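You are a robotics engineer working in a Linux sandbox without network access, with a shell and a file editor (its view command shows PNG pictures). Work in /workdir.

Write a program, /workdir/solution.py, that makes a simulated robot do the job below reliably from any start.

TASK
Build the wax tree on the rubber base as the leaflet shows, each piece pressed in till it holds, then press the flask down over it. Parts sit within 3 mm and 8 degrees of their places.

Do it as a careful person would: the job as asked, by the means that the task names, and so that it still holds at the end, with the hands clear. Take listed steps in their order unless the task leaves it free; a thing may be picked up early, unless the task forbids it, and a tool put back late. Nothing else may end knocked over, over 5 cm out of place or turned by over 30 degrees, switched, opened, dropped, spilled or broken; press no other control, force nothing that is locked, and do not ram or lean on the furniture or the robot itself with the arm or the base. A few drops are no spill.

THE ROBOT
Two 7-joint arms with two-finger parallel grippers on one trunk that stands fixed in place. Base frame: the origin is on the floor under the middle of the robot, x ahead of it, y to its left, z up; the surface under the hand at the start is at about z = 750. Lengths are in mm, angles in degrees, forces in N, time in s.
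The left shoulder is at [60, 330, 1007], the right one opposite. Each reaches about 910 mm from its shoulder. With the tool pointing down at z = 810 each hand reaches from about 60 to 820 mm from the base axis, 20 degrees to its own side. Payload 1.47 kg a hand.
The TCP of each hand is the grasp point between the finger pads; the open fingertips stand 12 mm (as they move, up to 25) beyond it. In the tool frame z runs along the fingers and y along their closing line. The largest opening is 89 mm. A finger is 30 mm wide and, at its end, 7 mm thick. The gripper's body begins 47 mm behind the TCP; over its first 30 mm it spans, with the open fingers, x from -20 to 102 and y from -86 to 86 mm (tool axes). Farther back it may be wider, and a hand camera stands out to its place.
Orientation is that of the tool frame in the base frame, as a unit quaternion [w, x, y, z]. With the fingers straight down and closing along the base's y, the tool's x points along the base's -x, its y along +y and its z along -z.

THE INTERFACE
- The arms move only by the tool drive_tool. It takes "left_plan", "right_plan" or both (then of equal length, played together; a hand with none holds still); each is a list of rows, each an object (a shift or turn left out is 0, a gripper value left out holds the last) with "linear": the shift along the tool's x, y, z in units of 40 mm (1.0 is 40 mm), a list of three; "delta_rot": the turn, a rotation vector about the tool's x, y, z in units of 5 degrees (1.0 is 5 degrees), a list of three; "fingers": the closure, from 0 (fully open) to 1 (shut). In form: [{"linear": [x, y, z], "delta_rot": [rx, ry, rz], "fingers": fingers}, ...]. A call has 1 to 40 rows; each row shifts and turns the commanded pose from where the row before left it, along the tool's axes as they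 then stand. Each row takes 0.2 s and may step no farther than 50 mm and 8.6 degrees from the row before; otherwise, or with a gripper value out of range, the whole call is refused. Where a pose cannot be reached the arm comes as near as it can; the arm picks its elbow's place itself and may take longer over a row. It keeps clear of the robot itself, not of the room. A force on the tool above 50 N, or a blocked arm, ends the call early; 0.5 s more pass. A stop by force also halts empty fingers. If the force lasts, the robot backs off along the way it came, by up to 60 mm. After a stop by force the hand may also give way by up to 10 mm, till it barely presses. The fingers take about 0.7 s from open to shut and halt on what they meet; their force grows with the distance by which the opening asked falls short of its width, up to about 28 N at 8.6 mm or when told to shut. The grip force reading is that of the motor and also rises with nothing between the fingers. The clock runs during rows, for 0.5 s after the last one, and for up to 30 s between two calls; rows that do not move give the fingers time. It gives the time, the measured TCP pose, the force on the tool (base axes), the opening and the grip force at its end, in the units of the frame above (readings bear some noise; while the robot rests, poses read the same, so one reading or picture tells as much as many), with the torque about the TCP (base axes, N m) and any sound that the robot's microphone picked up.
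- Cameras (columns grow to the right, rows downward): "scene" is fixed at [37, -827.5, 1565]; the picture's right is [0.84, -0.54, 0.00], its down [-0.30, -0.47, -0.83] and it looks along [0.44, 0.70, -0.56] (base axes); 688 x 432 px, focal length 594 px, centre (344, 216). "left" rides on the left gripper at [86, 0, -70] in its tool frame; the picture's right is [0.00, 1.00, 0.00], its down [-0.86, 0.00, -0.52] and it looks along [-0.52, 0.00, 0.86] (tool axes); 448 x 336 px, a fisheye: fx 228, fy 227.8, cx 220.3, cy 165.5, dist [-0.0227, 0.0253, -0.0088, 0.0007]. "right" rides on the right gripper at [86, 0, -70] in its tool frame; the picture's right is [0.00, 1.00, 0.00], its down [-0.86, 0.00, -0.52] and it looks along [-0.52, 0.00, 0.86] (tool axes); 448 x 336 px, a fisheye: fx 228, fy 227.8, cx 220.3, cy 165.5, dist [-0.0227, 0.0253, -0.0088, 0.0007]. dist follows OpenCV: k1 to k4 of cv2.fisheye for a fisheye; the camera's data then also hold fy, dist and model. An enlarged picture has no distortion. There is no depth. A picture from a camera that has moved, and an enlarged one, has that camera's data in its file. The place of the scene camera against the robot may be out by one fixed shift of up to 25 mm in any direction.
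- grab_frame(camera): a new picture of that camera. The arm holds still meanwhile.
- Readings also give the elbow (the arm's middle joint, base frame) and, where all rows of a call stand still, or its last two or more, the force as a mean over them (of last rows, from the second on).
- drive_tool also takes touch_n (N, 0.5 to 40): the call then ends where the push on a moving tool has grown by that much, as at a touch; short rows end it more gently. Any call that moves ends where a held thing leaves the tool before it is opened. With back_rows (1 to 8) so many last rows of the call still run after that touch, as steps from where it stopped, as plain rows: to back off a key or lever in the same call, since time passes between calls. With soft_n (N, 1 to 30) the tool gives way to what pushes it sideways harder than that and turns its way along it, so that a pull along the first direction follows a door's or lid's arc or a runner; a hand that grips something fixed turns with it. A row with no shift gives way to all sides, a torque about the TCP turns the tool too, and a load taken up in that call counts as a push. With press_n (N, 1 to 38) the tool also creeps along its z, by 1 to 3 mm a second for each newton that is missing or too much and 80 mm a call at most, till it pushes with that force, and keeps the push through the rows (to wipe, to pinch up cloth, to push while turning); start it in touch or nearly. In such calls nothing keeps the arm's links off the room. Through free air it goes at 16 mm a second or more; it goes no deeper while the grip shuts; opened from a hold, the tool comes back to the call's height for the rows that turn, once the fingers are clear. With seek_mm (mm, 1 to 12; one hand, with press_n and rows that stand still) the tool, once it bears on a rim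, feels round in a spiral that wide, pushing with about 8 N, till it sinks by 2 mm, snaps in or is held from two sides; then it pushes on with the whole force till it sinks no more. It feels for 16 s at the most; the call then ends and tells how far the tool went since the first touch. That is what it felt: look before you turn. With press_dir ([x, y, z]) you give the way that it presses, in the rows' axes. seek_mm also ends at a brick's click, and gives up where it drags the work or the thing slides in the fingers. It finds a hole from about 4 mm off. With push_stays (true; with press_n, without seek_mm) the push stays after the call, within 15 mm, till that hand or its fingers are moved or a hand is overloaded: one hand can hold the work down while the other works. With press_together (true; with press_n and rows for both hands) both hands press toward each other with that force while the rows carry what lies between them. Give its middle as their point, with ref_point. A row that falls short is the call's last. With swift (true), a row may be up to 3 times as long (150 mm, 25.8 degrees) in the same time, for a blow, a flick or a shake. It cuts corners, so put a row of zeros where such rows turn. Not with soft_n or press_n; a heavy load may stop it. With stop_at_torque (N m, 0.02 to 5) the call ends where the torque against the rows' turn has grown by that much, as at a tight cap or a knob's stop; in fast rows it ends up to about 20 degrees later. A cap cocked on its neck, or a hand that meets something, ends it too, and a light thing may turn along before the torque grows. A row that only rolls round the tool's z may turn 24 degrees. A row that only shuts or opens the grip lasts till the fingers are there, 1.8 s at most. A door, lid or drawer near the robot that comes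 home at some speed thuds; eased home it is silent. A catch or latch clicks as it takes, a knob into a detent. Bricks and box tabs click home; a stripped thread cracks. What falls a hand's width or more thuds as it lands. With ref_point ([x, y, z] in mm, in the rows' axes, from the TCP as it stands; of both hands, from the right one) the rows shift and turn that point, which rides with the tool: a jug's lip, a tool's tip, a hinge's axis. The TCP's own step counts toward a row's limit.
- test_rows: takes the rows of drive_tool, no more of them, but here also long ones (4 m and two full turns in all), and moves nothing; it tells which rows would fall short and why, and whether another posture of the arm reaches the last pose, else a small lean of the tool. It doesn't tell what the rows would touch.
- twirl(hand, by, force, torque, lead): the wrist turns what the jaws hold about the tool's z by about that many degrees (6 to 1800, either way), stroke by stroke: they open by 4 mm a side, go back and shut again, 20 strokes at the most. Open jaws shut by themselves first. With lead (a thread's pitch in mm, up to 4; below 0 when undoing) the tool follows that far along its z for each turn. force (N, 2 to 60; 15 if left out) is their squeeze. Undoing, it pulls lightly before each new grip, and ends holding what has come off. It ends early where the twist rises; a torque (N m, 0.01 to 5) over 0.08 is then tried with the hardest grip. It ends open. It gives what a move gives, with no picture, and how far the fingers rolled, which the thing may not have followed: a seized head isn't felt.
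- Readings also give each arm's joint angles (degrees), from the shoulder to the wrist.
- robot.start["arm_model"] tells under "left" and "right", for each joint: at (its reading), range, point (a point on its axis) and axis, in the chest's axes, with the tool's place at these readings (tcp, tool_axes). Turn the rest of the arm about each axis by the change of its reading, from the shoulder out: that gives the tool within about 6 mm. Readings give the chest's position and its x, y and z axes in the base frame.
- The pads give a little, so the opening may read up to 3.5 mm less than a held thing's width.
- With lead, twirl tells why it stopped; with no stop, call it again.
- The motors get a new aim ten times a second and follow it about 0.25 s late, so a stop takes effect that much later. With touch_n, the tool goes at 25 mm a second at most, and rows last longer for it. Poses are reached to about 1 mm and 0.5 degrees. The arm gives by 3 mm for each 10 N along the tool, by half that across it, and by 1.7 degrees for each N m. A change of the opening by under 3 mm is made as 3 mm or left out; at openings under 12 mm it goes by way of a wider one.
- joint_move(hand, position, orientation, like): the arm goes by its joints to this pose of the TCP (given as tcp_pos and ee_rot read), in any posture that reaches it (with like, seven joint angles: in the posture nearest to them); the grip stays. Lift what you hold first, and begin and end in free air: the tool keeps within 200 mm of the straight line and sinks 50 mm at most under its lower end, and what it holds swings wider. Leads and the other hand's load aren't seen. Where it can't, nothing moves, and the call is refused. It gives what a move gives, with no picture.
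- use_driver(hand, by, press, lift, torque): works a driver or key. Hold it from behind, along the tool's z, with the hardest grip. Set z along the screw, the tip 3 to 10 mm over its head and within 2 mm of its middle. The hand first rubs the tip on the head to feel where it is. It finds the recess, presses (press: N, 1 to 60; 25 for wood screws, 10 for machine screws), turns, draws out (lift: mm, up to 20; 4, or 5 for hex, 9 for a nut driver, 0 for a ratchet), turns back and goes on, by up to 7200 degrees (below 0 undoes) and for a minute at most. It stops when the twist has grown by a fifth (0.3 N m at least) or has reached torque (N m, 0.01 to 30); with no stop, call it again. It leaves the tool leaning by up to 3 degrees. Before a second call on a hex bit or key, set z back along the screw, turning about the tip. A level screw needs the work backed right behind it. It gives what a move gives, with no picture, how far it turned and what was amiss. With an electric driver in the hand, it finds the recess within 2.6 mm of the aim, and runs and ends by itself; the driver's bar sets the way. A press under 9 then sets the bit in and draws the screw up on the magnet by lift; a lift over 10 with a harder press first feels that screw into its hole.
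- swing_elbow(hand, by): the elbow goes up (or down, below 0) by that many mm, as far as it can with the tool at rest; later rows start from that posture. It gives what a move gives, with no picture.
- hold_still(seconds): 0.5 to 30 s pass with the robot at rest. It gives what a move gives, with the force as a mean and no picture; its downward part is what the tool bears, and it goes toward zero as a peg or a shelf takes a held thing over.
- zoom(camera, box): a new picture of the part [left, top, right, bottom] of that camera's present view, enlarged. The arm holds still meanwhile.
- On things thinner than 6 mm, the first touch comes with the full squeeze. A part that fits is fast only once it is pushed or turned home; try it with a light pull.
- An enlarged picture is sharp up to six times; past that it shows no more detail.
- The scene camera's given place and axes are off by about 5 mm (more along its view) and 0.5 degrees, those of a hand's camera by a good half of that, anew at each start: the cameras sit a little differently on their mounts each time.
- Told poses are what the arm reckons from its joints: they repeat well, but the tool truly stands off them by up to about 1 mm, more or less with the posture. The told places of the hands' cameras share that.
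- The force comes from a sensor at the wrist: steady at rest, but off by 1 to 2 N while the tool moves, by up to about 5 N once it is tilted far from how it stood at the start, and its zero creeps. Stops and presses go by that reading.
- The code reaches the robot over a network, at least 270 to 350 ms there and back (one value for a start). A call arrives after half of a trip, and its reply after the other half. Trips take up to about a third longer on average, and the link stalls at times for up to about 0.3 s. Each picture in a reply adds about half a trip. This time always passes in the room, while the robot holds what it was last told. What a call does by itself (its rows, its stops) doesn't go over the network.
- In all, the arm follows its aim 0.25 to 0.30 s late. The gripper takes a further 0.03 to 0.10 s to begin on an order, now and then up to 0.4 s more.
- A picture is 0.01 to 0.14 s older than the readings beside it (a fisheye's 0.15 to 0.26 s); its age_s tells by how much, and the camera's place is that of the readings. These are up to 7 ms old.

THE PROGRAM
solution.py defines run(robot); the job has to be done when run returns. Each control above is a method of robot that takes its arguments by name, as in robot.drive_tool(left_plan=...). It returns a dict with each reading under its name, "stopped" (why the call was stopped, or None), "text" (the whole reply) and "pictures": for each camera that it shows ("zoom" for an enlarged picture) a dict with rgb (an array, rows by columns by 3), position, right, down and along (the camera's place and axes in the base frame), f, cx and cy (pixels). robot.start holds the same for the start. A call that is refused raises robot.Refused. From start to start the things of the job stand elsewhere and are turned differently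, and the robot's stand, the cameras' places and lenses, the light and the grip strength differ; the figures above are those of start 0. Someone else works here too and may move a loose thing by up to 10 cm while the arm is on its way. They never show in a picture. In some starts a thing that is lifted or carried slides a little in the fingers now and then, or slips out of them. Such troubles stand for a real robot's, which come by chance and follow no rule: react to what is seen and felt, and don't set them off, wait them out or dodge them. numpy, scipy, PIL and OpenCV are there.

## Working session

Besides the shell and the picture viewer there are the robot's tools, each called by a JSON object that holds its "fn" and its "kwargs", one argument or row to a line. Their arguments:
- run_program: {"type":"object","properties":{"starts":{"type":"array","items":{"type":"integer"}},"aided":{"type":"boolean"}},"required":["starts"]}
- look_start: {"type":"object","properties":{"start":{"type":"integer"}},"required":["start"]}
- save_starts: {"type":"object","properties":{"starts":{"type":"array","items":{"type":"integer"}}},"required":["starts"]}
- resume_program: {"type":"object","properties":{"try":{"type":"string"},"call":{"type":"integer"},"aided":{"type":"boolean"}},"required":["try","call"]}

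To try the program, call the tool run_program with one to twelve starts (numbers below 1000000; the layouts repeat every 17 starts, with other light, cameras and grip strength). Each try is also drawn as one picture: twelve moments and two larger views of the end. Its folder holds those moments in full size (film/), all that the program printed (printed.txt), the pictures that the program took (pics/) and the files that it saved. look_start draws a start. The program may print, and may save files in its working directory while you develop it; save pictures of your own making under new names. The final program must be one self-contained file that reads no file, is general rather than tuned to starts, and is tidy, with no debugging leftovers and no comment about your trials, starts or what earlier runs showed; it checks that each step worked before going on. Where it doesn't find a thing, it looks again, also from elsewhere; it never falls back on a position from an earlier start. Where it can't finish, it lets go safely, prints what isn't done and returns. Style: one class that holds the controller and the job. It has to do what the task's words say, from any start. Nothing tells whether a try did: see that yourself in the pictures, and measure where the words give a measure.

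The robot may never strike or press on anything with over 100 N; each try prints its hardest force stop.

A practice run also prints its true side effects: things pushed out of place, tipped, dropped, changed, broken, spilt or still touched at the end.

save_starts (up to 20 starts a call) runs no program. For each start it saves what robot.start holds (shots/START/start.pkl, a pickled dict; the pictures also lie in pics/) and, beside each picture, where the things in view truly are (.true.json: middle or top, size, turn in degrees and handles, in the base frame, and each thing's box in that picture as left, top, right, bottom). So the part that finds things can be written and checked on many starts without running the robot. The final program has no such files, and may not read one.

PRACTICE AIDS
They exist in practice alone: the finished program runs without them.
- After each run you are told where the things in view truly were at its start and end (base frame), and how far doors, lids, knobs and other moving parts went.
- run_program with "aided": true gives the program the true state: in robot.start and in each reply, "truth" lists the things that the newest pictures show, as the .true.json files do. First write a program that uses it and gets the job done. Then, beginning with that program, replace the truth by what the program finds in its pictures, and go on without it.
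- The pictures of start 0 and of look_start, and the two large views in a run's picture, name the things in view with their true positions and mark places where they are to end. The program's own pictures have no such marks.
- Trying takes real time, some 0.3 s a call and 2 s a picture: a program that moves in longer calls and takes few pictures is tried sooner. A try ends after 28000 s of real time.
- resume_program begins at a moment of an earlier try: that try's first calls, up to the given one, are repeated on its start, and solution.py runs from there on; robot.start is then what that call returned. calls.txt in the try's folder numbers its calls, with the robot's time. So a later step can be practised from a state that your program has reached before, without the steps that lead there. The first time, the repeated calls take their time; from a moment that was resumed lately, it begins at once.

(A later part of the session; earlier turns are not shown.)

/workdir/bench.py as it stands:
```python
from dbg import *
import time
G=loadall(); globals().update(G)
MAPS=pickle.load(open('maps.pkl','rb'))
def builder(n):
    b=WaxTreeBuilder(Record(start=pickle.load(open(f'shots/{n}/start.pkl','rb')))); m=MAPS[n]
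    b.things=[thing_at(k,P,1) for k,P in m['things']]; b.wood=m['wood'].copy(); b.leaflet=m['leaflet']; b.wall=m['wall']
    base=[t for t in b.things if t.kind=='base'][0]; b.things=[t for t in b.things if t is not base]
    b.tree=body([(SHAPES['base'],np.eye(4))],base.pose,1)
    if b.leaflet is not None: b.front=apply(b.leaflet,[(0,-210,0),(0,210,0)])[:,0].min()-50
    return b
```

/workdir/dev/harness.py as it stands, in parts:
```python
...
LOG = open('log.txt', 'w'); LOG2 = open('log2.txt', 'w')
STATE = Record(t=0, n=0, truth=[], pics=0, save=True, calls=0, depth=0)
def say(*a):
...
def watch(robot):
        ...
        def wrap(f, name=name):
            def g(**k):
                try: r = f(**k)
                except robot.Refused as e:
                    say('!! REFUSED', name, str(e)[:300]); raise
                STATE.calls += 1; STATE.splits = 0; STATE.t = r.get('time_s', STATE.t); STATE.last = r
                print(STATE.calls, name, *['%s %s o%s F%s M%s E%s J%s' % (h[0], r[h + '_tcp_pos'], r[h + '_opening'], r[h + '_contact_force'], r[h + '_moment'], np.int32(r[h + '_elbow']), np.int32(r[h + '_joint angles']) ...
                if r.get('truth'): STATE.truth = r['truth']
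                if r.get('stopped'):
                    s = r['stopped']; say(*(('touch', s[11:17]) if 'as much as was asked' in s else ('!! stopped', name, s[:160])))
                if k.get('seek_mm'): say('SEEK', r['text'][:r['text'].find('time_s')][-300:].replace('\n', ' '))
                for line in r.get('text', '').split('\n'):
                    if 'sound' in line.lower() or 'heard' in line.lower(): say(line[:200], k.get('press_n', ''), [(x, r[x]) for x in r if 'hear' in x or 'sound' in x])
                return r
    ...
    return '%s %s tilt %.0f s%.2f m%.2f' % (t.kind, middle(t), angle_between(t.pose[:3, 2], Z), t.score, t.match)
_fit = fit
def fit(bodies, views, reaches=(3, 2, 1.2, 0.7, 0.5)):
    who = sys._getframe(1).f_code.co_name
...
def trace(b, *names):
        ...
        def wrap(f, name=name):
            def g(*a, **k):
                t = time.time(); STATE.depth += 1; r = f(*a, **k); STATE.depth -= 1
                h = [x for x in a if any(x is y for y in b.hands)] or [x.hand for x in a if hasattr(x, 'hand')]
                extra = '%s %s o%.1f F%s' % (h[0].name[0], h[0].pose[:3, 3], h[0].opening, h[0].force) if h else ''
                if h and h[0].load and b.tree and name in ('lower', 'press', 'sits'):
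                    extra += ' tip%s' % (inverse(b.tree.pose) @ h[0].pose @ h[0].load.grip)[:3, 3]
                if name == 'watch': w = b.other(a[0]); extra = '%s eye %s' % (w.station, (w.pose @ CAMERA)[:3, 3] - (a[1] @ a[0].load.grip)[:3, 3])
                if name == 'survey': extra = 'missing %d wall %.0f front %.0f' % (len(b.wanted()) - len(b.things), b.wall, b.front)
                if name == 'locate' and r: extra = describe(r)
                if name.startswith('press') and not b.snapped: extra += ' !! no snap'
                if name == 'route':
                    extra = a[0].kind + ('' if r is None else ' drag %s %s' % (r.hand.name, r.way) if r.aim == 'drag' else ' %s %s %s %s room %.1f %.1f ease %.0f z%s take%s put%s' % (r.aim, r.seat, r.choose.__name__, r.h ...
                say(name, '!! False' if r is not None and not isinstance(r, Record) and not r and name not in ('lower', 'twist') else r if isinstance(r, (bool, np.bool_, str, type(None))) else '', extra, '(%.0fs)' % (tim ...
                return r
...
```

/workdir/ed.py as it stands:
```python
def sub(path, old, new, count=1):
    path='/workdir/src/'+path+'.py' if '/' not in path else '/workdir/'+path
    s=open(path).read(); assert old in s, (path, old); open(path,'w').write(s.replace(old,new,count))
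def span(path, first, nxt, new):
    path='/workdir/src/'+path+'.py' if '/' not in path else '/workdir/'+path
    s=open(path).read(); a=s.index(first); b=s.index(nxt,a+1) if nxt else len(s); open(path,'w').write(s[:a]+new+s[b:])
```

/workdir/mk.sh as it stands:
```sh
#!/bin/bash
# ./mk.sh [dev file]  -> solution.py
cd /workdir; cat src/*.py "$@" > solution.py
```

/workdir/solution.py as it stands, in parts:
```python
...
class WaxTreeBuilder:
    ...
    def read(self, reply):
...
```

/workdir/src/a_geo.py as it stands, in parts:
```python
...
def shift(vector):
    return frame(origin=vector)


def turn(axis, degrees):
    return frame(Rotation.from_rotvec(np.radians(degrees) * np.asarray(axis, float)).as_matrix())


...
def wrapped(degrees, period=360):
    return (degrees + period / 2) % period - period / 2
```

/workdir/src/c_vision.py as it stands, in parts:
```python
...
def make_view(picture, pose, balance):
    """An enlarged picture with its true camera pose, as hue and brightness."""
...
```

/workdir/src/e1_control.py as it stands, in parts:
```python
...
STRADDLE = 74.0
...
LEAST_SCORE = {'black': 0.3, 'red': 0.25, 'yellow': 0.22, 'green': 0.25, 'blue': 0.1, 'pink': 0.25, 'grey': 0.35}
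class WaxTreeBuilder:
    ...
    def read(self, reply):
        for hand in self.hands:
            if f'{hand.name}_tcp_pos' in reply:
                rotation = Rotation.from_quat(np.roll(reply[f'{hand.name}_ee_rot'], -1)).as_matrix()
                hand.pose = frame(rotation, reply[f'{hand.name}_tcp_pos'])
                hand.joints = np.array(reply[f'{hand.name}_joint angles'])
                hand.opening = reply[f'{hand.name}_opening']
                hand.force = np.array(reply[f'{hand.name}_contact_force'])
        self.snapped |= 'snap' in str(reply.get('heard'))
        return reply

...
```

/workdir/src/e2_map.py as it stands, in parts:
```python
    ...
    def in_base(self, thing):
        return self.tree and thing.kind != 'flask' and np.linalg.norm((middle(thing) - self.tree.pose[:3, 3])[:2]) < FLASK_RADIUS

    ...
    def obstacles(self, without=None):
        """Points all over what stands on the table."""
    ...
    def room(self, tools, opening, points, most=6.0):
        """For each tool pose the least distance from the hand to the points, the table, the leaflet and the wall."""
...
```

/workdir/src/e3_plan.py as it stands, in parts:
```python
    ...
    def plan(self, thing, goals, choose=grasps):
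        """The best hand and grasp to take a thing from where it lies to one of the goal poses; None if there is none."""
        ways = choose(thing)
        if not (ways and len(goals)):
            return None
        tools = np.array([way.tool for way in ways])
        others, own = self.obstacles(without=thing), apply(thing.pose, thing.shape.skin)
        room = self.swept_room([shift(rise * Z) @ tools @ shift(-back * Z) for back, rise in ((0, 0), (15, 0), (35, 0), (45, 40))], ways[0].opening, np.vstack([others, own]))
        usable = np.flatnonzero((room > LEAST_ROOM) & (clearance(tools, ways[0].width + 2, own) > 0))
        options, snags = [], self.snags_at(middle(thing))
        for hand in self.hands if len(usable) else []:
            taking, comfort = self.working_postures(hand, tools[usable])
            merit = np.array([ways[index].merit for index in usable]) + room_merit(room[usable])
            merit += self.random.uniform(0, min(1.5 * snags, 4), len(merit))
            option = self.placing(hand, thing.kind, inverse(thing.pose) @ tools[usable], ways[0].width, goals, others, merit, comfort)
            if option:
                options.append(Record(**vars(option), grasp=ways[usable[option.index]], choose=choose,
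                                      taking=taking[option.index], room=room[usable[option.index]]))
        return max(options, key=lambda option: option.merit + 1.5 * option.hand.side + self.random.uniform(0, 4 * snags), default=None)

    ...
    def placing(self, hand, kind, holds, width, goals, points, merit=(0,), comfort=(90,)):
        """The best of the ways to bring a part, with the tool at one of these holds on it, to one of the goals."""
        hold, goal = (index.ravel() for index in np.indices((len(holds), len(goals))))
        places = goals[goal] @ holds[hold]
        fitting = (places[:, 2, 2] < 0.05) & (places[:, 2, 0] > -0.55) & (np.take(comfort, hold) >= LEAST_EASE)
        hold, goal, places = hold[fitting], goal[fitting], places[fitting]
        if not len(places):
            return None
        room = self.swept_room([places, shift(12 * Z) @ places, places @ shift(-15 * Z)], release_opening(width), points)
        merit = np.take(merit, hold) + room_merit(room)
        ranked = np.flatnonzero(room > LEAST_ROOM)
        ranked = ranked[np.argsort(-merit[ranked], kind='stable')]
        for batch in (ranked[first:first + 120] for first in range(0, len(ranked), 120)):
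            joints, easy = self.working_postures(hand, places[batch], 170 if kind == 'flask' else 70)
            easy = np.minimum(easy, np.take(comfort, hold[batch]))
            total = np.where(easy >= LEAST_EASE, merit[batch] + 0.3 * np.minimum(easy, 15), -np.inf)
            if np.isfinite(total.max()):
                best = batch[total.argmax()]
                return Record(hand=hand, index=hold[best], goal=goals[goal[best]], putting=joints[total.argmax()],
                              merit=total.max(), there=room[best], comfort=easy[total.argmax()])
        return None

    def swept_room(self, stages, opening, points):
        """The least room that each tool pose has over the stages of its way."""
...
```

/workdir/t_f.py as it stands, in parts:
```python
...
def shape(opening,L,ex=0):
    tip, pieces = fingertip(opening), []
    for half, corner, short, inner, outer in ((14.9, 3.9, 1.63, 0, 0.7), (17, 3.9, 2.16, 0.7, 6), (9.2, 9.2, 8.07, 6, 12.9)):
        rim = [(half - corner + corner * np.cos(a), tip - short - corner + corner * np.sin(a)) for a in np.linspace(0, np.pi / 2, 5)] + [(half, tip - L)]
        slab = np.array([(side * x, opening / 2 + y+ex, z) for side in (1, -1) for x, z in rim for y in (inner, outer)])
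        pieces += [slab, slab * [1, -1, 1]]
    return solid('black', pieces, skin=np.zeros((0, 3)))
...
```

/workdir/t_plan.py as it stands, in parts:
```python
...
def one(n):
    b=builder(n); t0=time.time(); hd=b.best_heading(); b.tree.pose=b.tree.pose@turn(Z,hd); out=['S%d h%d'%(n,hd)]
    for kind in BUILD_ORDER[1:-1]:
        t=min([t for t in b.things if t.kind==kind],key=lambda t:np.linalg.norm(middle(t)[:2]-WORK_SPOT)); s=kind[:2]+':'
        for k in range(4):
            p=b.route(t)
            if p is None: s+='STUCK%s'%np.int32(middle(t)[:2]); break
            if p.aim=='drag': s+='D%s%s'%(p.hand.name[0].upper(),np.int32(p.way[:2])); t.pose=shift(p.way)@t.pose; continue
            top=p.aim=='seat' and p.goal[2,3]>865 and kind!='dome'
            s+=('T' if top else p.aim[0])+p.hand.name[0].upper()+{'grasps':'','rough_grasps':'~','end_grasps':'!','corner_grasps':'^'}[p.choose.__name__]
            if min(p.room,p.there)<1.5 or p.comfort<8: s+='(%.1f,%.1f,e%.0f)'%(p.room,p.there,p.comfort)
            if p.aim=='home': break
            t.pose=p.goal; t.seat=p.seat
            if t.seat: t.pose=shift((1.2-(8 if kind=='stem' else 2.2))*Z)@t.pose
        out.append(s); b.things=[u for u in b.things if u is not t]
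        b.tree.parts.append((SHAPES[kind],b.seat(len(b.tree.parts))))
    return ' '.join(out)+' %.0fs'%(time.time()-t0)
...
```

```bash
cd /workdir; cp -r src bak/src_054; cat src/a_geo.py src/b_shapes.py src/c_vision.py
```

```text
"""Builds the wax tree of the leaflet on its rubber base and presses the flask down over it."""
import itertools
from types import SimpleNamespace as Record

import cv2
import numpy as np
from scipy.linalg import block_diag
from scipy.spatial import ConvexHull, cKDTree
from scipy.spatial.transform import Rotation

X, Y, Z = np.eye(3)


# ---------------------------------------------------------------- poses (4 x 4 matrices, mm)

def unit(vector):
    return np.asarray(vector, float) / np.linalg.norm(vector)


def frame(rotation=np.eye(3), origin=(0, 0, 0)):
    pose = np.eye(4)
    pose[:3, :3], pose[:3, 3] = rotation, origin
    return pose


def shift(vector):
    return frame(origin=vector)


def turn(axis, degrees):
    return frame(Rotation.from_rotvec(np.radians(degrees) * np.asarray(axis, float)).as_matrix())


def inverse(pose):
    return frame(pose[:3, :3].T, -pose[:3, :3].T @ pose[:3, 3])


def apply(pose, points):
    return np.asarray(points, float) @ pose[:3, :3].T + pose[:3, 3]


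def difference(start, end):
    """The shift (mm) and rotation vector (degrees), in base axes, from one pose to another."""
    spin = Rotation.from_matrix(end[:3, :3] @ start[:3, :3].T).as_rotvec(degrees=True)
    return np.r_[end[:3, 3] - start[:3, 3], spin]


def nudged(pose, change):
    """The pose after a shift and a turn about its own origin, both in base axes."""
    spin = Rotation.from_rotvec(change[3:], degrees=True).as_matrix()
    return frame(spin @ pose[:3, :3], pose[:3, 3] + change[:3])


def upright(pose, origin):
    """The pose without its tilt, at another origin."""
    return shift(origin) @ turn(Z, heading(pose[:3, 0]))


def between(low, high):
    """A pose straight over the low one, on the way up to the high one."""
    return shift(0.5 * (high[2, 3] - low[2, 3]) * Z) @ low


def heading(vector):
    return np.degrees(np.arctan2(vector[1], vector[0]))


def angle_between(first, second):
    return np.degrees(np.arccos(np.clip(unit(first) @ unit(second), -1, 1)))


def wrapped(degrees, period=360):
    return (degrees + period / 2) % period - period / 2


# ---------------------------------------------------------------- shapes (z up the axis; rings lie in y-z)

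TABLE = 750.0
BOARD_HEIGHT = 14.0
RING_CENTRE = 23.7
RING_RADIUS = 10.2
CUP_CIRCLE = 27.0
CUP_HEIGHT = 14.5
PEG_DEPTH = 8.1
FLASK_RADIUS = 44.5
FLASK_BORE = 41.0
FLASK_LENGTH = 150.0
FLASK_ENDS = [np.eye(4), shift(FLASK_LENGTH * Z) @ turn(X, 180)]
FLASK_BAND = 22.0
FLASK_HOLES = 14
FLASK_HOLE_PITCH = 21.2
LEAFLET_WIDTH = 420.0
LEAFLET_LEAN = 20.0
LEAFLET_BOX = np.array([(-8, -215, -5), (5, 215, 310)])


def lathed(profile, sides=20):
    """The corners of a solid of revolution with this (radius, height) profile."""
    angles = np.linspace(0, 2 * np.pi, sides, endpoint=False)
    return np.array([(r * np.cos(a), r * np.sin(a), z) for r, z in profile for a in angles])


def thinned(points, spacing):
    return points[np.unique(np.round(points / spacing), axis=0, return_index=True)[1]]


def lathed_skin(profile, spacing):
    """Points all over a surface of revolution."""
    rings = [spot for start, end in zip(profile, profile[1:])
             for spot in np.linspace(start, end, int(np.hypot(*np.subtract(end, start)) / spacing) + 2)]
    return np.vstack([lathed([spot], int(2 * np.pi * spot[0] / spacing) + 1) for spot in rings])


def solid(colour, pieces, skin=None, period=1):
    """A shape made of convex pieces, the same after each period of turn; a gripper has to keep clear of its skin."""
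    ends = np.cumsum([len(piece) for piece in pieces])
    if skin is None:
        edges = np.vstack([piece[ConvexHull(piece).simplices[:, pair]] for piece in pieces for pair in ([0, 1], [1, 2], [2, 0])])
        skin = thinned(np.linspace(edges[:, 0], edges[:, 1], 20).reshape(-1, 3), 1.8)
    return Record(colour=colour, points=np.vstack(pieces), skin=skin, period=period, middle=np.vstack(pieces)[:, 2].max() / 2 * Z,
                  pieces=[np.arange(end - len(piece), end) for end, piece in zip(ends, pieces)])


def sunk(shape, depth):
    """What shows of a shape whose lower end is in a hole."""
    return Record(**{**vars(shape), 'points': np.maximum(shape.points, [-np.inf, -np.inf, depth])})


def tier_shape(colour, shoulder, top):
    pieces = [lathed([(7.28, 0), (7.28, 12)]), lathed([(6.42, 12), (6.42, shoulder - 0.5), (5.9, shoulder)]), lathed(top)]
    cup = lathed([(4.67, 0), (4.67, CUP_HEIGHT)]) + CUP_CIRCLE * X
    arm = lathed([(2.63, 5), (2.63, CUP_CIRCLE - 2)], 10)[:, ::-1] + 2.9 * Z
    return solid(colour, pieces + [apply(turn(Z, 72 * k), piece) for k in range(5) for piece in (cup, arm)], period=72)


def ring_shape(colour, bore, sections, extras=()):
    """A ring on its peg; a section is its angle from the peg, half width, outer radius and bevel."""
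    def section(angle):
        half, outer, bevel = (np.interp(abs(angle), *np.array(sections).T[[0, column]]) for column in (1, 2, 3))
        way = np.array([0, np.sin(np.radians(angle)), -np.cos(np.radians(angle))])
        return [side * x * X + r * way + RING_CENTRE * Z
                for side in (1, -1) for x, r in ((half, bore), (half, outer - bevel), (0.4 * half, outer))]
    angles = np.linspace(-180, 180, 17 if len(sections) > 6 else 25)
    pieces = [np.array(section(start) + section(end)) for start, end in zip(angles, angles[1:])]
    return solid(colour, pieces + [lathed([(1.05, 0), (1.75, 0.8), (1.75, RING_CENTRE - 9.5)], 12), *extras], period=180)


def box_corners(low, high):
    return np.array([(x, y, z) for x in (low[0], high[0]) for y in (low[1], high[1]) for z in (low[2], high[2])], float)


SHAPES = {
    'base': solid('black', [lathed([(51.9, 0), (51.9, 21.2)], 48), lathed([(19, 6), (8, 24)])],
                  lathed_skin([(52, 0), (52, 21.2), (45, 21.2), (45, 6), (19, 6), (8, 24), (4, 24)], 3)),
    'stem': solid('red', [lathed([(2.75, 0), (3.9, 1), (3.9, 16.5)]),
                          lathed([(5.65, 16.5), (6.25, 17.1), (6.25, 29.4), (5.65, 30)]),
                          lathed([(3.9, 30), (3.9, 39), (2.75, 40)])]),
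    'red tier': tier_shape('red', 46.4, [(3.93, 46.4), (3.93, 55.2), (3.1, 56)]),
    'yellow tier': tier_shape('yellow', 38, [(4.7, 38), (4.7, 46.2)]),
    'band': ring_shape('green', 8.75, [(22.5 * k, 2.7, 10.8 if k % 2 else 10.0, 0.25) for k in range(9)]),
    'signet': ring_shape('blue', 8.55, [(0, 1.3, 10.2, 0.45), (90, 1.4, 10.2, 0.5), (120, 1.65, 10.3, 0.5),
                                        (150, 3.2, 11.45, 0.3), (180, 4.95, 10.85, 0.3)],
                         [box_corners((-1.8, -1.8, 34), (1.8, 1.8, 36.8))]),
    'dome': ring_shape('pink', 8.36, [(0, 1.6, 10.2, 0.3), (45, 1.7, 10.2, 0.3), (90, 2.2, 10.35, 0.5),
                                      (120, 3.3, 10.75, 0.5), (150, 5.4, 11.35, 1.1), (180, 6.0, 11.7, 1.1)]),
    'flask': solid('grey', [lathed([(FLASK_RADIUS, 0), (FLASK_RADIUS, FLASK_LENGTH)], 48)],
                   lathed_skin([(FLASK_RADIUS, 0), (FLASK_RADIUS, FLASK_LENGTH)], 5)),
}


# ---------------------------------------------------------------- pictures

# Shares of red and blue in a colour, once the table is balanced to grey.
HUES = {'grey': (0.333, 0.333), 'wood': (0.415, 0.24), 'yellow': (0.50, 0.125), 'red': (0.58, 0.20),
        'green': (0.25, 0.26), 'blue': (0.20, 0.51), 'pink': (0.44, 0.32)}
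# For edges, where sheen makes a colour pale: its angle about grey, the half width of that, and the least strength.
TINTS = {'red': (-20, 19, 0.06), 'pink': (-7, 22, 0.05), 'yellow': (-53, 14, 0.18), 'green': (-139, 45, 0.045), 'blue': (127, 45, 0.07)}
COLOURS = [None, 'black', *HUES]


def make_view(picture, pose, balance):
    """An enlarged picture with its true camera pose, as hue and brightness."""
    rgb = cv2.GaussianBlur(picture['rgb'].astype(np.float32), (0, 0), 0.8) * np.float32(balance)
    total = rgb.sum(axis=2) + 24
    return Record(pose=pose, f=picture['f'], centre=np.array([picture['cx'], picture['cy']]) - 0.5,
                  hue=(rgb[..., ::2] + 8) / total[..., None], light=rgb.mean(axis=2),
                  size=rgb.shape[:2], screens=[], doubt=0.0, likeness={}, rgb=picture['rgb'])


def likeness(view, colour):
    """For each pixel how much it is of that colour, from 0 to 1."""
    if colour not in view.likeness:
        if colour == 'black':
            share = 0.5 + 4 * (0.5 - view.light / np.percentile(view.light, 85))
            share = np.minimum(share, 2 * likeness(view, 'grey') + 0.2)
        else:
            own, share = np.float32(HUES[colour]), 1
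            for other in (np.float32(hue) for name, hue in HUES.items() if name != colour):
                way = (own - other) / np.sum((own - other) ** 2)
                share = np.minimum(share, 2 * (view.hue @ way - other @ way) - 0.5)
        view.likeness[colour] = np.clip(share, 0, 1).astype(np.float32)
    return view.likeness[colour]


def tinted(view, colour, places):
    """How much the picture has a tint of that colour at these places; it falls by about 1 across a clear edge."""
    if colour == 'black':
        return -1.2 * np.log(sample(view.light, places) + 10)
    angle, width, least = TINTS[colour]
    tint = (sample(view.hue, places) - 1 / 3) @ np.array([1, 1j]) * np.exp(-1j * np.radians(angle))
    return np.clip(0.5 + np.minimum((tint.real - least) / 0.05, (width - np.abs(np.angle(tint, deg=True))) / 10), 0, 1)


def project(view, points):
    """Pixel places and depths of points."""
    local = (points - view.pose[:3, 3]) @ view.pose[:3, :3]
    depth = np.maximum(local[..., 2], 1)
    return view.f * local[..., :2] / depth[..., None] + view.centre, depth


def sight(view, pixels):
    """Directions in which pixels are seen."""
    flat = (np.asarray(pixels, float) - view.centre) / view.f
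    return np.concatenate([flat, np.ones_like(flat[..., :1])], axis=-1) @ view.pose[:3, :3].T


def at_height(view, pixels, height):
    """Where the lines of sight through pixels meet a level plane."""
    ray = sight(view, pixels)
    return view.pose[:3, 3] + ray * (height - view.pose[2, 3]) / np.minimum(ray[..., 2:], -1e-3)


def sample(image, pixels, nearest=False):
    places = np.float32(pixels).reshape(len(pixels), -1, 2)
    values = cv2.remap(image, places, None, cv2.INTER_NEAREST if nearest else cv2.INTER_LINEAR,
                       borderMode=cv2.BORDER_REPLICATE)
    return values.reshape(pixels.shape[:-1] + image.shape[2:])


def in_picture(view, pixels, margin=0):
    return np.all((pixels >= margin) & (pixels < np.array(view.size[::-1]) - 1 - margin), axis=-1)


def screened(view, points):
    """Which points are hidden by one of the view's screens: boxes such as the fingers."""
    hidden = np.zeros(len(points), bool)
    for pose, low, high in view.screens:
        eye = apply(inverse(pose), view.pose[:3, 3])
        ray = apply(inverse(pose), points) - eye + 1e-9
        ends = np.stack([(low - eye) / ray, (high - eye) / ray])
        enter, leave = ends.min(axis=0).max(axis=1), ends.max(axis=0).min(axis=1)
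        hidden |= (enter < leave) & (enter < 1) & (leave > 0)
    return hidden


def paint(view, placed):
    """Draws (shape, pose) pairs far to near, the flask over all: a picture of their numbers from 1, and each piece's hull."""
    hulls = []
    for number, (shape, pose) in enumerate(placed):
        pixels, depth = project(view, apply(pose, shape.points))
        pixels = np.float32(np.clip(pixels, -5000, 5000))
        for piece in shape.pieces:
            corners = piece[cv2.convexHull(pixels[piece], returnPoints=False)[:, 0]]
            hulls.append((depth[piece].mean() * (shape.colour != 'grey'), number, corners, pixels[corners]))
    numbers = np.zeros(view.size, np.uint8)
    for _, number, _, pixels in sorted(hulls, key=lambda hull: -hull[0]):
        cv2.fillConvexPoly(numbers, np.int32(np.round(pixels * 16)), number + 1, shift=4)
    return numbers, hulls


def outlines(view, placed):
    """For each placed shape the points of its outline that should show, and the outward normals."""
    numbers, hulls = paint(view, placed)
    colours = np.array([0] + [COLOURS.index(shape.colour) for shape, _ in placed])
    found = []
    for number, (shape, pose) in enumerate(placed):
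        own = [hull for hull in hulls if hull[1] == number]
        first = np.concatenate([hull[2] for hull in own])
        second = np.concatenate([np.roll(hull[2], -1) for hull in own])
        start = np.concatenate([hull[3] for hull in own])
        edge = np.concatenate([np.roll(hull[3], -1, axis=0) for hull in own]) - start
        length = np.linalg.norm(edge, axis=1) + 1e-6
        run = np.cumsum(length)
        along = np.arange(1, run[-1], 3.0)
        which = np.searchsorted(run, along)
        part = 1 - ((run[which] - along) / length[which])[:, None]
        pixels = start[which] + part * edge[which]
        normal = (edge[:, ::-1] * [1, -1] / length[:, None])[which]
        keep = np.flatnonzero(in_picture(view, pixels, 5))
        if len(keep):
            probes = pixels[keep, None] + np.array([-1.5, 1.6, 3, 4.5])[:, None] * normal[keep, None]
            probes = sample(numbers, probes, nearest=True)
            keep = keep[(probes[:, 0] == number + 1) & np.all(colours[probes[:, 1:]] != colours[number + 1], axis=1)]
        ends = first[which[keep]], second[which[keep]]
        points = apply(pose, shape.points[ends[0]] * (1 - part[keep]) + shape.points[ends[1]] * part[keep])
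        shown = ~screened(view, points)
        found.append((points[shown], normal[keep][shown]))
    return found


def find_edges(view, colour, pixels, normals, reach):
    """How far along each normal the colour ends, in pixels, and whether it does so within reach."""
    steps = np.arange(-reach - 4, reach + 5)
    places = pixels[:, None] + steps[:, None] * normals[:, None]
    share = tinted(view, colour, places)
    drop = (share[:, 1:-7] + share[:, 2:-6] + share[:, 3:-5] - share[:, 5:-3] - share[:, 6:-2] - share[:, 7:-1]) / 3
    best = np.argmax(drop * (1 - 0.5 * np.abs(steps[4:-4]) / reach), axis=1)
    rows = np.arange(len(best))
    window = places[rows[:, None], best[:, None] + np.arange(1, 8)]
    tone = sample(view.light, window)[..., None] if colour == 'black' else sample(view.hue, window)
    contrast = tone[:, :1] - tone[:, -1:]
    inside = np.sum((tone - tone[:, -1:]) * contrast, axis=2) / (np.sum(contrast ** 2, axis=2) + 1e-9)
    offset = steps[4:-4][best] - 3.5 + np.clip(inside, 0, 1).sum(axis=1)
    return offset, (drop[rows, best] > 0.4) & in_picture(view, window[:, 3], 3)


def body(parts, pose, doubt, axes=np.eye(3)):
    """A rigid group of (shape, pose in the group); doubt is the spread of its pose, in mm and degrees along the axes."""
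    return Record(parts=parts, pose=pose, doubt=np.broadcast_to(np.array(doubt, float), 6), axes=axes, match=0.0, count=0)


def narrowing(reach):
    """Ever smaller reaches for a fit, from about this one on."""
    return [step for step in (12, 8, 5, 3, 2, 1.2, 0.7, 0.5) if step <= max(reach, 1.2)]


def fit(bodies, views, reaches=(3, 2, 1.2, 0.7, 0.5)):
    """Moves the bodies, and the views whose place is in doubt, till the outlines lie on the pictures' edges.

    Each round looks for edges within its reach (mm).  A body's match is the share of its outline that agrees, in all
    or in a view that shows enough of it; its support is how many points agree, less some for those that don't.
    """
    movers = bodies + views
    believed = [mover.pose for mover in movers]
    doubt = np.concatenate([one.doubt for one in bodies] + [[view.doubt] * 3 + [0] * 3 for view in views]) + 1e-4
    axes = block_diag(*[one.axes for one in bodies for _ in range(2)], np.eye(6 * len(views)))
    trust = axes @ np.diag(doubt ** -2) @ axes.T
    owners = [index for index, one in enumerate(bodies) for _ in one.parts]
    for reach in reaches:
        placed = [(shape, one.pose @ pose) for one in bodies for shape, pose in one.parts]
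        slopes, gaps, spans, whose, counts = [np.zeros((0, len(doubt)))], [[]], [[]], [[]], np.zeros((len(bodies), len(views)))
        for column, view in enumerate(views, len(bodies)):
            for index, (shape, _), (points, normals) in zip(owners, placed, outlines(view, placed)):
                if not len(points) or shape.colour == 'grey':
                    continue
                pixels, depth = project(view, points)
                scale = depth.mean() / view.f
                offset, seen = find_edges(view, shape.colour, pixels, normals, int(np.clip(reach / scale, 3, 40)))
                slant = np.sum(normals * (pixels - view.centre), axis=1) / view.f
                push = np.c_[normals, -slant] @ view.pose[:3, :3].T
                slope = np.zeros((len(points), len(doubt)))
                slope[:, 6 * index:6 * index + 3] = push
                slope[:, 6 * index + 3:6 * index + 6] = np.radians(np.cross(points - bodies[index].pose[:3, 3], push))
                slope[:, 6 * column:6 * column + 3] = -push
                slopes.append(slope[seen])
                gaps.append((offset * depth / view.f)[seen])
                spans.append(np.full(seen.sum(), max(0.25, 1.5 * scale)))
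                whose.append(np.full(seen.sum(), index * len(views) + column - len(bodies)))
                counts[index, column - len(bodies)] += len(points)
        slopes, gaps, spans, whose = map(np.concatenate, (slopes, gaps, spans, whose))
        drift = np.concatenate([difference(then, mover.pose) for then, mover in zip(believed, movers)])
        change = np.zeros(len(doubt))
        for tighten in (0.6, 0.4, 0.25, 0.2):
            weight = (1 + ((gaps - slopes @ change) / np.maximum(spans, tighten * reach)) ** 2) ** -2 / (2 * spans) ** 2
            change = np.linalg.solve((slopes.T * weight) @ slopes + trust, (slopes.T * weight) @ gaps - trust @ drift)
        for mover, step in zip(movers, change.reshape(-1, 6)):
            mover.pose = nudged(mover.pose, step)
    agreeing = np.bincount(np.int32(whose), np.abs(gaps - slopes @ change) < 1.5 * spans, counts.size).reshape(counts.shape)
    for one, agrees, count in zip(bodies, agreeing, counts):
        one.count, one.match = count.sum(), min(agrees.sum() / max(count.sum(), 1), *(agrees + 20) / (count + 20))
        one.support = agrees.sum() - 0.5 * (count - agrees).sum()
        shape, pose = one.parts[0]
        if shape.colour == 'grey':
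            field = edge_field(views[0])
            far, near = (fit_flask(views[0], field, one.pose @ pose, part * one.doubt, frame(one.axes, one.pose[:3, 3]), by_holes=False)
                         for part in (1, 0.3))
            flask = far if far.match > near.match + 0.03 else near
            one.pose, one.match, one.support = flask.pose @ inverse(pose), 1.4 * flask.match, flask.match - 0.33
```

```bash
cd /workdir; cat src/c_vision2.py; python3 - <<'EOF'
import ast,collections,re
src=open('solution.py').read(); tree=ast.parse(src)
names=collections.Counter(n.id for n in ast.walk(tree) if isinstance(n,ast.Name) and isinstance(n.ctx,ast.Load))
attrs=collections.Counter(n.attr for n in ast.walk(tree) if isinstance(n,ast.Attribute) and isinstance(n.ctx,ast.Load))
for n in ast.walk(tree):
    if isinstance(n,ast.FunctionDef) and not names[n.name] and not attrs[n.name]: print('unused def',n.name)
    if isinstance(n,ast.Name) and isinstance(n.ctx,ast.Store) and not names[n.id] and n.id!='_': print('unused name',n.id,n.lineno)
    if isinstance(n,ast.Attribute) and isinstance(n.ctx,ast.Store) and not attrs[n.attr]: print('unused attr',n.attr,n.lineno)
    if isinstance(n,ast.Call) and getattr(n.func,'id','')=='Record':
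        for k in n.keywords:
            if k.arg and not attrs[k.arg]: print('unused field',k.arg,n.lineno)
    if isinstance(n,ast.FunctionDef):
        loads={m.id for m in ast.walk(n) if isinstance(m,ast.Name) and isinstance(m.ctx,ast.Load)}
        for m in ast.walk(n):
            if isinstance(m,ast.Name) and isinstance(m.ctx,ast.Store) and m.id not in loads and m.id!='_': print('unused local',n.name,m.id)
        for a in n.args.args:
            if a.arg not in loads and a.arg!='self': print('unused arg',n.name,a.arg)
print(max(len(l) for l in src.split('\n')), sum(len(l)>140 for l in src.split('\n')))
EOF
```

```text
# ---------------------------------------------------------------- finding things

# How each kind of thing can lie: its tilt, the height of what it rests on, and its roll.
RESTING = {'stem': [(90, 0, 0)],
           'signet': [(85, 0, 0), (68, 0, 90), (140, 0, 90)],
           'dome': [(82, 0, 0), (68, 0, 90), (140, 0, 90)],
           'band': [(0, 5, 0), (88, 0, 0), (68, 0, 90)],
           'red tier': [(0, 0, 0), (0, BOARD_HEIGHT, 0), (-110, 0, 0)],
           'yellow tier': [(0, 0, 0), (0, BOARD_HEIGHT, 0), (-114, 0, 0)]}


def pixel_grid(view, spacing=1):
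    rows, columns = np.mgrid[:view.size[0]:spacing, :view.size[1]:spacing]
    return np.dstack([columns, rows]) + (spacing - 1) / 2


def screen_off(view, screens):
    """Adds screens to a view, and notes which of its pixels are still free of them."""
    view.screens = view.screens + screens
    spots = at_height(view, pixel_grid(view, 4), TABLE + 10)
    hidden = screened(view, spots.reshape(-1, 3)).reshape(spots.shape[:2])
    view.free = cv2.resize(np.uint8(hidden), view.size[::-1], interpolation=cv2.INTER_NEAREST) == 0


def middle(thing):
    return apply(thing.pose, thing.shape.middle)


def laid(kind, spot, yaw, tilt, support=0, roll=0):
    """The pose of a thing that rests with its middle over a spot."""
    pose = turn(Z, yaw) @ turn(Y, tilt) @ turn(Z, roll)
    shape = SHAPES[kind]
    return shift([*(spot - apply(pose, shape.middle))[:2], TABLE + support - apply(pose, shape.points)[:, 2].min()]) @ pose


def thing_at(kind, pose, doubt):
    showing = sunk(SHAPES[kind], PEG_DEPTH) if kind == 'band' and pose[2, 2] > 0.7 else SHAPES[kind]
    return Record(kind=kind, shape=SHAPES[kind], score=0.0, seat=None, **vars(body([(showing, np.eye(4))], pose, doubt)))


def patches(view, colour):
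    """The patches of a colour that have the size of a part, as masks."""
    scale = project(view, at_height(view, np.array(view.size[::-1]) / 2, TABLE))[1] / view.f
    share = likeness(view, colour) * view.free
    coloured = share > {'blue': 0.15, 'yellow': 0.2}.get(colour, 0.4)
    gap = 12 if colour == 'yellow' else 4
    count, labels = cv2.connectedComponents(cv2.dilate(np.uint8(coloured), np.ones((int(gap / scale) + 1,) * 2)))
    masks = (coloured & (labels == label) for label in range(1, count))
    return [mask for mask in masks if 25 < mask.sum() * scale ** 2 < 3000 and share[mask].max() > 0.6
            and mask[2:-2, 2:-2].sum() == mask.sum()]


def recognise(view, colour, patch):
    """The thing of that colour whose silhouette best explains a patch of the picture, with its score."""
    def centre(mask):
        moments = cv2.moments(np.uint8(mask), True)
        return np.array([moments['m10'], moments['m01']]) / max(moments['m00'], 1)

    def overlap(mask):
        return np.count_nonzero(mask & patch) / np.count_nonzero((mask & view.free) | patch)

    seen, things = centre(patch), []
    for kind, way in ((kind, way) for kind in RESTING if SHAPES[kind].colour == colour for way in RESTING[kind]):
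        shape, guesses = SHAPES[kind], []
        height = apply(laid(kind, np.zeros(3), 0, *way), shape.middle)[2]
        spot = at_height(view, seen, height)
        for yaw in np.arange(0, 360 if way[0] else shape.period, 15):
            pose = laid(kind, spot, yaw, *way)
            mask, slide = paint(view, [(shape, pose)])[0] > 0, 0
            for _ in range(3):
                step = np.int32(np.round(seen - centre(mask & view.free)))
                mask, slide = np.roll(mask, step, axis=(1, 0)), slide + step
            guesses.append((overlap(mask), shift(at_height(view, seen + slide, height) - spot) @ pose))
        lean = 15 if 'tier' in kind or way[0] > 120 else 4
        for share, pose in sorted(guesses, key=lambda guess: -guess[0])[:3]:
            thing = thing_at(kind, pose, (5, 5, lean / 3, lean, lean, 15))
            if share > 0.2:
                fit([thing], [view], (5, 4, 3, 2, 1.2))
                thing.score = overlap(paint(view, [(shape, thing.pose)])[0] > 0) * (0.5 + 0.5 * thing.match)
            things.append(thing)
    return max(things, key=lambda thing: thing.score)


def edge_field(view):
    """For each pixel how much darker it is than its surroundings, and its edge's strength along a doubled angle."""
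    tone = np.dstack([np.log(view.light + 20), 4 * view.hue])
    across, down = (cv2.Sobel(tone, cv2.CV_32F, *order, scale=1 / 8) for order in ((1, 0), (0, 1)))
    strength = (across ** 2 + down ** 2).sum(axis=2) + 0.02 ** 2
    dark = np.clip(cv2.GaussianBlur(tone[..., 0], (0, 0), view.f / 40) - tone[..., 0], -0.1, 0.3) / 0.2
    field = np.dstack([dark, (across ** 2 - down ** 2).sum(axis=2) / strength, 2 * (across * down).sum(axis=2) / strength])
    return np.float32(field * view.free[..., None])


def flask_scores(view, field, poses):
    """How well each pose of the flask fits: by the edges along its rims and sides, and by its rows of holes."""
    eye = np.einsum('nij,ni->nj', poses[:, :3, :3], view.pose[:3, 3] - poses[:, :3, 3])
    bearing = np.arctan2(eye[:, 1], eye[:, 0])[:, None]
    spread = np.arccos(FLASK_RADIUS / np.maximum(np.hypot(eye[:, 0], eye[:, 1]), FLASK_RADIUS))[:, None]

    def pixels(angle, height, radius=FLASK_RADIUS):
        local = np.stack(np.broadcast_arrays(radius * np.cos(angle), radius * np.sin(angle), height), axis=-1)
        return project(view, local @ poses[:, :3, :3].transpose(0, 2, 1) + poses[:, None, :3, 3])[0]

    def values(places):
        return sample(field, places) * in_picture(view, places)[..., None]

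    def edge(line, shown=1):
        way = np.diff(line, axis=1) @ np.array([1, 1j])
        along = values((line[:, 1:] + line[:, :-1]) / 2)[..., 1:] @ np.array([1, -1j]) * np.exp(2j * np.angle(way))
        return -np.mean(shown * along.real, axis=1)

    near = bearing + spread * np.linspace(-0.95, 0.95, 30)
    far = bearing + np.pi + (np.pi - spread) * np.linspace(-0.95, 0.95, 40)
    facing = sum(edge(pixels(bearing + side * spread, np.linspace(0, FLASK_LENGTH, 25))) for side in (1, -1))
    inside = 0
    for end, band, beyond in ((0, FLASK_BAND, -eye[:, 2:]), (FLASK_LENGTH, FLASK_LENGTH - FLASK_BAND, eye[:, 2:] - FLASK_LENGTH)):
        facing += edge(pixels(near, end)) + 0.5 * edge(pixels(near, band))
        inside += edge(pixels(far, end), beyond > 0)
        crossing = FLASK_LENGTH * (eye[:, :2] @ [1, 1j])[:, None] + beyond * FLASK_BORE * np.exp(1j * far[:, 1:])
        through = (beyond > 0) & (np.abs(crossing) < FLASK_BORE * (FLASK_LENGTH + beyond))
        if through.any():
            inside += edge(pixels(far, FLASK_LENGTH - end, FLASK_BORE), through)
    round_about = bearing + 0.7 * spread * np.linspace(-1, 1, 30)
    dark = sum(values(pixels(round_about, FLASK_LENGTH / 2 + row * FLASK_HOLE_PITCH))[..., 0] for row in range(-2, 3))
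    holes = np.abs(np.mean((dark - dark.mean(axis=1, keepdims=True)) * np.exp(1j * FLASK_HOLES * round_about), axis=1))
    outside = np.minimum(spread[:, 0], 1) ** 4
    return (outside * facing + inside) / (2 + 3 * outside), outside * holes / 2


def fit_flask(view, field, pose, doubt, about=None, by_holes=True):
    """Narrows a cloud of poses, spread by doubt about a frame or the flask's middle, down to the one that fits best."""
    doubt = np.add(doubt, 1e-4)
    random, mean, spread = np.random.default_rng(0), np.zeros(6), np.diag(doubt ** 2)
    centre = apply(pose, SHAPES['flask'].middle)
    about = shift(centre) if about is None else about
    axes, pivot, scale = about[:3, :3], about[:3, 3], project(view, centre)[1] / view.f
    for count in (1200, 600, *[300] * 6):
        changes = random.multivariate_normal(mean, spread, count)
        spins = Rotation.from_rotvec(changes[:, 3:] @ axes.T, degrees=True).as_matrix()
        poses = np.tile(pose, (len(changes), 1, 1))
        poses[:, :3, :3], poses[:, :3, 3] = spins @ pose[:3, :3], pivot + changes[:, :3] @ axes.T + spins @ (pose[:3, 3] - pivot)
        blurred = cv2.GaussianBlur(field, (0, 0), np.clip(0.15 * np.sqrt(np.trace(spread)) / scale, 1, 6))
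        edges, holes = flask_scores(view, blurred, poses)
        best = np.argsort(0.002 * np.sum((changes / doubt) ** 2, axis=1) - edges - by_holes * holes)[:18]
        spread, mean = np.cov(changes[best].T) + 0.1 * spread, changes[best].mean(axis=0)
    flask = thing_at('flask', poses[best[0]], doubt)
    flask.match, flask.score = edges[best[0]], edges[best[0]] * holes[best[0]] ** 0.25
    return flask


def find_flask(view):
    """The flask: lying where grey specks are thickest in the picture, or standing where it fits best."""
    field = edge_field(view)
    scale = (view.pose[2, 3] - TABLE - 70) / view.f
    spots = at_height(view, pixel_grid(view), TABLE + FLASK_LENGTH / 2)
    over_table = np.all((spots > MAP[0, 0] + 100 * X) & (spots < MAP[-1, -1] + 100 * Z), axis=2)
    smooth = cv2.GaussianBlur(field[..., 0], (0, 0), 2.5 / scale)
    bends = [cv2.Sobel(smooth, cv2.CV_32F, *order) for order in ((2, 0), (0, 2), (1, 1))]
    specks = np.maximum(-(bends[0] + bends[1]) - np.hypot(bends[0] - bends[1], 2 * bends[2]), 0)
    specks = cv2.GaussianBlur(specks * cv2.erode(likeness(view, 'grey'), np.ones((5, 5))), (0, 0), 25 / scale) * over_table
    spot = spots.reshape(-1, 3)[specks.argmax()]
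    spot = spot + 25 * unit(spot - view.pose[:3, 3])
    best = max((fit_flask(view, field, laid('flask', spot, yaw, 90), (10, 10, 0, 0, 0, 10)) for yaw in range(0, 180, 30)),
               key=lambda flask: flask.score)
    flasks = [fit_flask(view, field, best.pose @ shift(row * FLASK_HOLE_PITCH * Z), best.doubt / 3) for row in (-1, 0, 1)]
    standing = np.array([shift([x, y, TABLE]) for x, y, _ in [spot, *spots[::6, ::6][over_table[::6, ::6]]]])
    edges, holes = flask_scores(view, cv2.GaussianBlur(field, (0, 0), 2.5), standing)
    for _ in range(4):
        pose = standing[np.argmax(edges * holes ** 0.25)]
        edges[np.linalg.norm((standing - pose)[:, :3, 3], axis=1) < 30] = 0
        flasks.append(fit_flask(view, field, pose, (6, 6, 0, 0, 0, 0)))
    return max(flasks, key=lambda flask: flask.score)


def brightness_steps(views, spots, way):
    """How much brighter the table plane looks just beyond each spot than just before it."""
    total, count = 0, 0
    for view in views:
        before, beyond = (project(view, spots + reach * way)[0] for reach in (-4, 5))
        shown = np.prod([in_picture(view, pixels) * sample(np.float32(view.free), pixels) for pixels in (before, beyond)], axis=0)
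        total += shown * np.clip(np.log((sample(view.light, beyond) + 5) / (sample(view.light, before) + 5)), -0.3, 0.3)
        count += shown
    return total / np.maximum(count, 1)


def find_leaflet(views):
    """The pose of the middle of the leaflet's lower edge, x pointing into it; None where it doesn't show."""
    best, found = 0.08, None
    depths, sides = np.arange(520, 1000, 3.0), np.arange(-500, 800, 5.0)
    for yaw in range(-30, 31, 2):
        spots = apply(turn(Z, yaw), np.dstack(np.broadcast_arrays(depths[:, None], sides, TABLE)))
        steps = cv2.blur(np.float32(brightness_steps(views, spots, turn(Z, yaw)[:3, 0])), (int(LEAFLET_WIDTH / 5), 1),
                         borderType=cv2.BORDER_CONSTANT)
        if steps.max() > best:
            best, found = steps.max(), shift(spots.reshape(-1, 3)[steps.argmax()]) @ turn(Z, yaw)
    return found


def find_wall(views):
    """The y of the table's left edge, where the wall stands, or of as much of the table as shows."""
    sides = np.arange(440, 640, 2.0)
    spots = np.dstack(np.broadcast_arrays(np.arange(500, 880, 5.0), sides[:, None], TABLE))
    steps = np.percentile(brightness_steps(views, spots, Y), 25, axis=1)
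    return sides[steps.argmax()] - 4 if steps.max() > 0.08 else sides[-1]


MAP_CELL = 3.0
MAP = np.dstack(np.broadcast_arrays(np.arange(200, 950, MAP_CELL)[:, None], np.arange(-450, 680, MAP_CELL), TABLE + BOARD_HEIGHT))


def find_base(view):
    """The base, where a black disc of its size shows best on the table."""
    pixels = project(view, MAP)[0]
    shown = in_picture(view, pixels) * sample(np.float32(view.free), pixels)
    black = shown * sample(likeness(view, 'black'), pixels)
    radius = MAP_CELL * np.hypot(*np.mgrid[-24:25, -24:25])
    inside, around = (np.float32(zone / zone.sum()) for zone in (radius < 50, (radius > 58) & (radius < 72)))
    disc = cv2.filter2D(black, -1, inside) - cv2.filter2D(black + 0.7 * (1 - shown), -1, around)
    base = thing_at('base', shift(MAP.reshape(-1, 3)[disc.argmax()] - BOARD_HEIGHT * Z), (5, 5, 0.3, 0.1, 0.1, 0))
    fit([base], [view], (8, 5, 3, 2, 1.2))
    base.score = disc.max() * base.match
    return base


def wood_in(view):
    """For each cell of the map how much a board shows there, and whether the cell is in view."""
    top, foot = project(view, MAP)[0], project(view, MAP - BOARD_HEIGHT * Z)[0]
    shown = in_picture(view, top) * in_picture(view, foot) * sample(np.float32(view.free), top) > 0.9
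    return shown * np.minimum(sample(likeness(view, 'wood'), top), sample(likeness(view, 'wood'), foot)), shown


def board_cells(wood):
    """The cells of the map that the boards cover, filled in where things stand on them."""
    solid_wood = cv2.morphologyEx(np.uint8(wood > 0.35), cv2.MORPH_OPEN, np.ones((5, 5)))
    cells = np.zeros(wood.shape, np.uint8)
    for contour in cv2.findContours(solid_wood, cv2.RETR_EXTERNAL, cv2.CHAIN_APPROX_SIMPLE)[0]:
        if cv2.contourArea(contour) * MAP_CELL ** 2 > 1500:
            cv2.fillConvexPoly(cells, cv2.convexHull(contour), 1)
    return cells > 0


unused def __init__
unused field rgb 185
unused attr force 1033
unused field there 1354
unused field comfort 1354
174 4
```

```bash
cd /workdir; cat > /tmp/e.py <<'EOF'
from ed import *
sub('c_vision', "likeness={}, rgb=picture['rgb'])", "likeness={})")
sub('e1_control', "                hand.force = np.array(reply[f'{hand.name}_contact_force'])\n", "")
sub('e3_plan', """                options.append(Record(**vars(option), grasp=ways[usable[option.index]], choose=choose,
                                      taking=taking[option.index], room=room[usable[option.index]]))
""", """                options.append(Record(**vars(option), grasp=ways[usable[option.index]], choose=choose, taking=taking[option.index]))
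""")
sub('e3_plan', """                return Record(hand=hand, index=hold[best], goal=goals[goal[best]], putting=joints[total.argmax()],
                              merit=total.max(), there=room[best], comfort=easy[total.argmax()])
""", """                return Record(hand=hand, index=hold[best], goal=goals[goal[best]], putting=joints[total.argmax()], merit=total.max())
""")
sub('a_geo', '''"""Builds the wax tree of the leaflet on its rubber base and presses the flask down over it."""
''', '''"""Builds the wax tree of the leaflet on its rubber base and presses the flask down over it.

The hands' cameras map the table by fitting the parts' outlines to their pictures.  Each part is then taken with a
grasp that is checked for room and reach, lined up over its seat while the other hand's camera watches, and pressed
in till it is heard to snap.  A part that lies badly is first moved, or stood loosely in a seat and taken anew.
"""
''')
EOF
PYTHONPATH=.:$PYTHONPATH python3 /tmp/e.py; ./mk.sh; awk 'length>140 {print FILENAME": "FNR": "$0}' src/*.py; grep -n "room\b\|there\|comfort\|force\|rgb" dev/harness.py | cut -c1-120
```

```text
src/e1_control.py: 179:             view.screens += [(view.tool @ turn(Z, yaw), (-40, hand.opening / 2 - 0.7, 0), (40, hand.opening / 2 + 1, 40)) for yaw in (0, 180)]
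src/e2_map.py: 32:         return [thing for thing in seen if thing.kind in wanted and thing.score > LEAST_SCORE[thing.shape.colour] and not self.in_base(thing)]
src/e3_plan.py: 11:         room = self.swept_room([shift(rise * Z) @ tools @ shift(-back * Z) for back, rise in ((0, 0), (15, 0), (35, 0), (45, 40))], ways[0].opening, np.vstack([others, own]))
src/e4_handle.py: 229:         best = np.argmax(np.minimum(comfort, self.room(tools, STRADDLE, self.obstacles())) - 0.1 * np.abs(wrapped(choices, 180)).sum(axis=1))
11:    im = cv2.resize(view.rgb[:, :, ::-1].copy(), None, fx=k, fy=k, interpolation=cv2.INTER_CUBIC)
25:                print(STATE.calls, name, *['%s %s o%s F%s M%s E%s J%s' % (h[0], r[h + '_tcp_pos'], r[h + '_opening'],
54:                extra = '%s %s o%.1f F%s' % (h[0].name[0], h[0].pose[:3, 3], h[0].opening, h[0].force) if h else ''
62:                    extra = a[0].kind + ('' if r is None else ' drag %s %s' % (r.hand.name, r.way) if r.aim == 'drag'
```

```bash
cd /workdir; cat > /tmp/e.py <<'EOF'
from ed import *
sub('e1_control', """            view.screens += [(view.tool @ turn(Z, yaw), (-40, hand.opening / 2 - 0.7, 0), (40, hand.opening / 2 + 1, 40)) for yaw in (0, 180)]
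""", """            pad = (-40, hand.opening / 2 - 0.7, 0), (40, hand.opening / 2 + 1, 40)
            view.screens += [(view.tool @ turn(Z, yaw), *pad) for yaw in (0, 180)]
""")
sub('e2_map', """        return [thing for thing in seen if thing.kind in wanted and thing.score > LEAST_SCORE[thing.shape.colour] and not self.in_base(thing)]
""", """        return [thing for thing in seen
                if thing.kind in wanted and thing.score > LEAST_SCORE[thing.shape.colour] and not self.in_base(thing)]
""")
sub('e3_plan', """        room = self.swept_room([shift(rise * Z) @ tools @ shift(-back * Z) for back, rise in ((0, 0), (15, 0), (35, 0), (45, 40))], ways[0].opening, np.vstack([others, own]))
""", """        stages = [shift(rise * Z) @ tools @ shift(-back * Z) for back, rise in ((0, 0), (15, 0), (35, 0), (45, 40))]
        room = self.swept_room(stages, ways[0].opening, np.vstack([others, own]))
""")
sub('e4_handle', """        best = np.argmax(np.minimum(comfort, self.room(tools, STRADDLE, self.obstacles())) - 0.1 * np.abs(wrapped(choices, 180)).sum(axis=1))
""", """        room = self.room(tools, STRADDLE, self.obstacles())
        best = np.argmax(np.minimum(comfort, room) - 0.1 * np.abs(wrapped(choices, 180)).sum(axis=1))
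""")
s=open('dev/harness.py').read()
s=s.replace("h[0].force)", "STATE.force.get(h[0].name))")
s=s.replace("calls=0, depth=0)", "calls=0, depth=0, force={})")
s=s.replace("STATE.last = r\n", "STATE.last = r; STATE.force.update({h: np.array(r[h + '_contact_force']) for h in ('left', 'right') if h + '_contact_force' in r})\n")
s=s.replace(" room %.1f %.1f ease %.0f z%s", " z%s").replace("r.room, r.there, r.comfort, ", "")
s=s.replace("_fit = fit\n", "_make_view = make_view\ndef make_view(picture, *a):\n    v = _make_view(picture, *a); v.rgb = picture['rgb']; return v\n_fit = fit\n")
open('dev/harness.py','w').write(s)
s=open('t_plan.py').read()
s=s.replace("            if min(p.room,p.there)<1.5 or p.comfort<8: s+='(%.1f,%.1f,e%.0f)'%(p.room,p.there,p.comfort)\n","")
open('t_plan.py','w').write(s)
EOF
PYTHONPATH=.:$PYTHONPATH python3 /tmp/e.py; ./mk.sh; timeout 200 python3 t_plan.py 0 12; cp -r src bak/src_055; ./mk.sh dev/harness.py
```

```text
S0 h0 st:sLhL re:hL ba:hL ba:hL ba:hL ba:hL ba:hL ye:hL si:sLhL si:sLhL si:sLhL si:tL~sLhL si:sLhL do:DR[-49 -49]sLhL 57s
S12 h0 st:sLhL re:hL ba:hL ba:hL ba:hL ba:hL ba:hL ye:hL si:sRhL si:TLhL si:sLhL si:sLhL si:sLhL do:sLhL 48s
```

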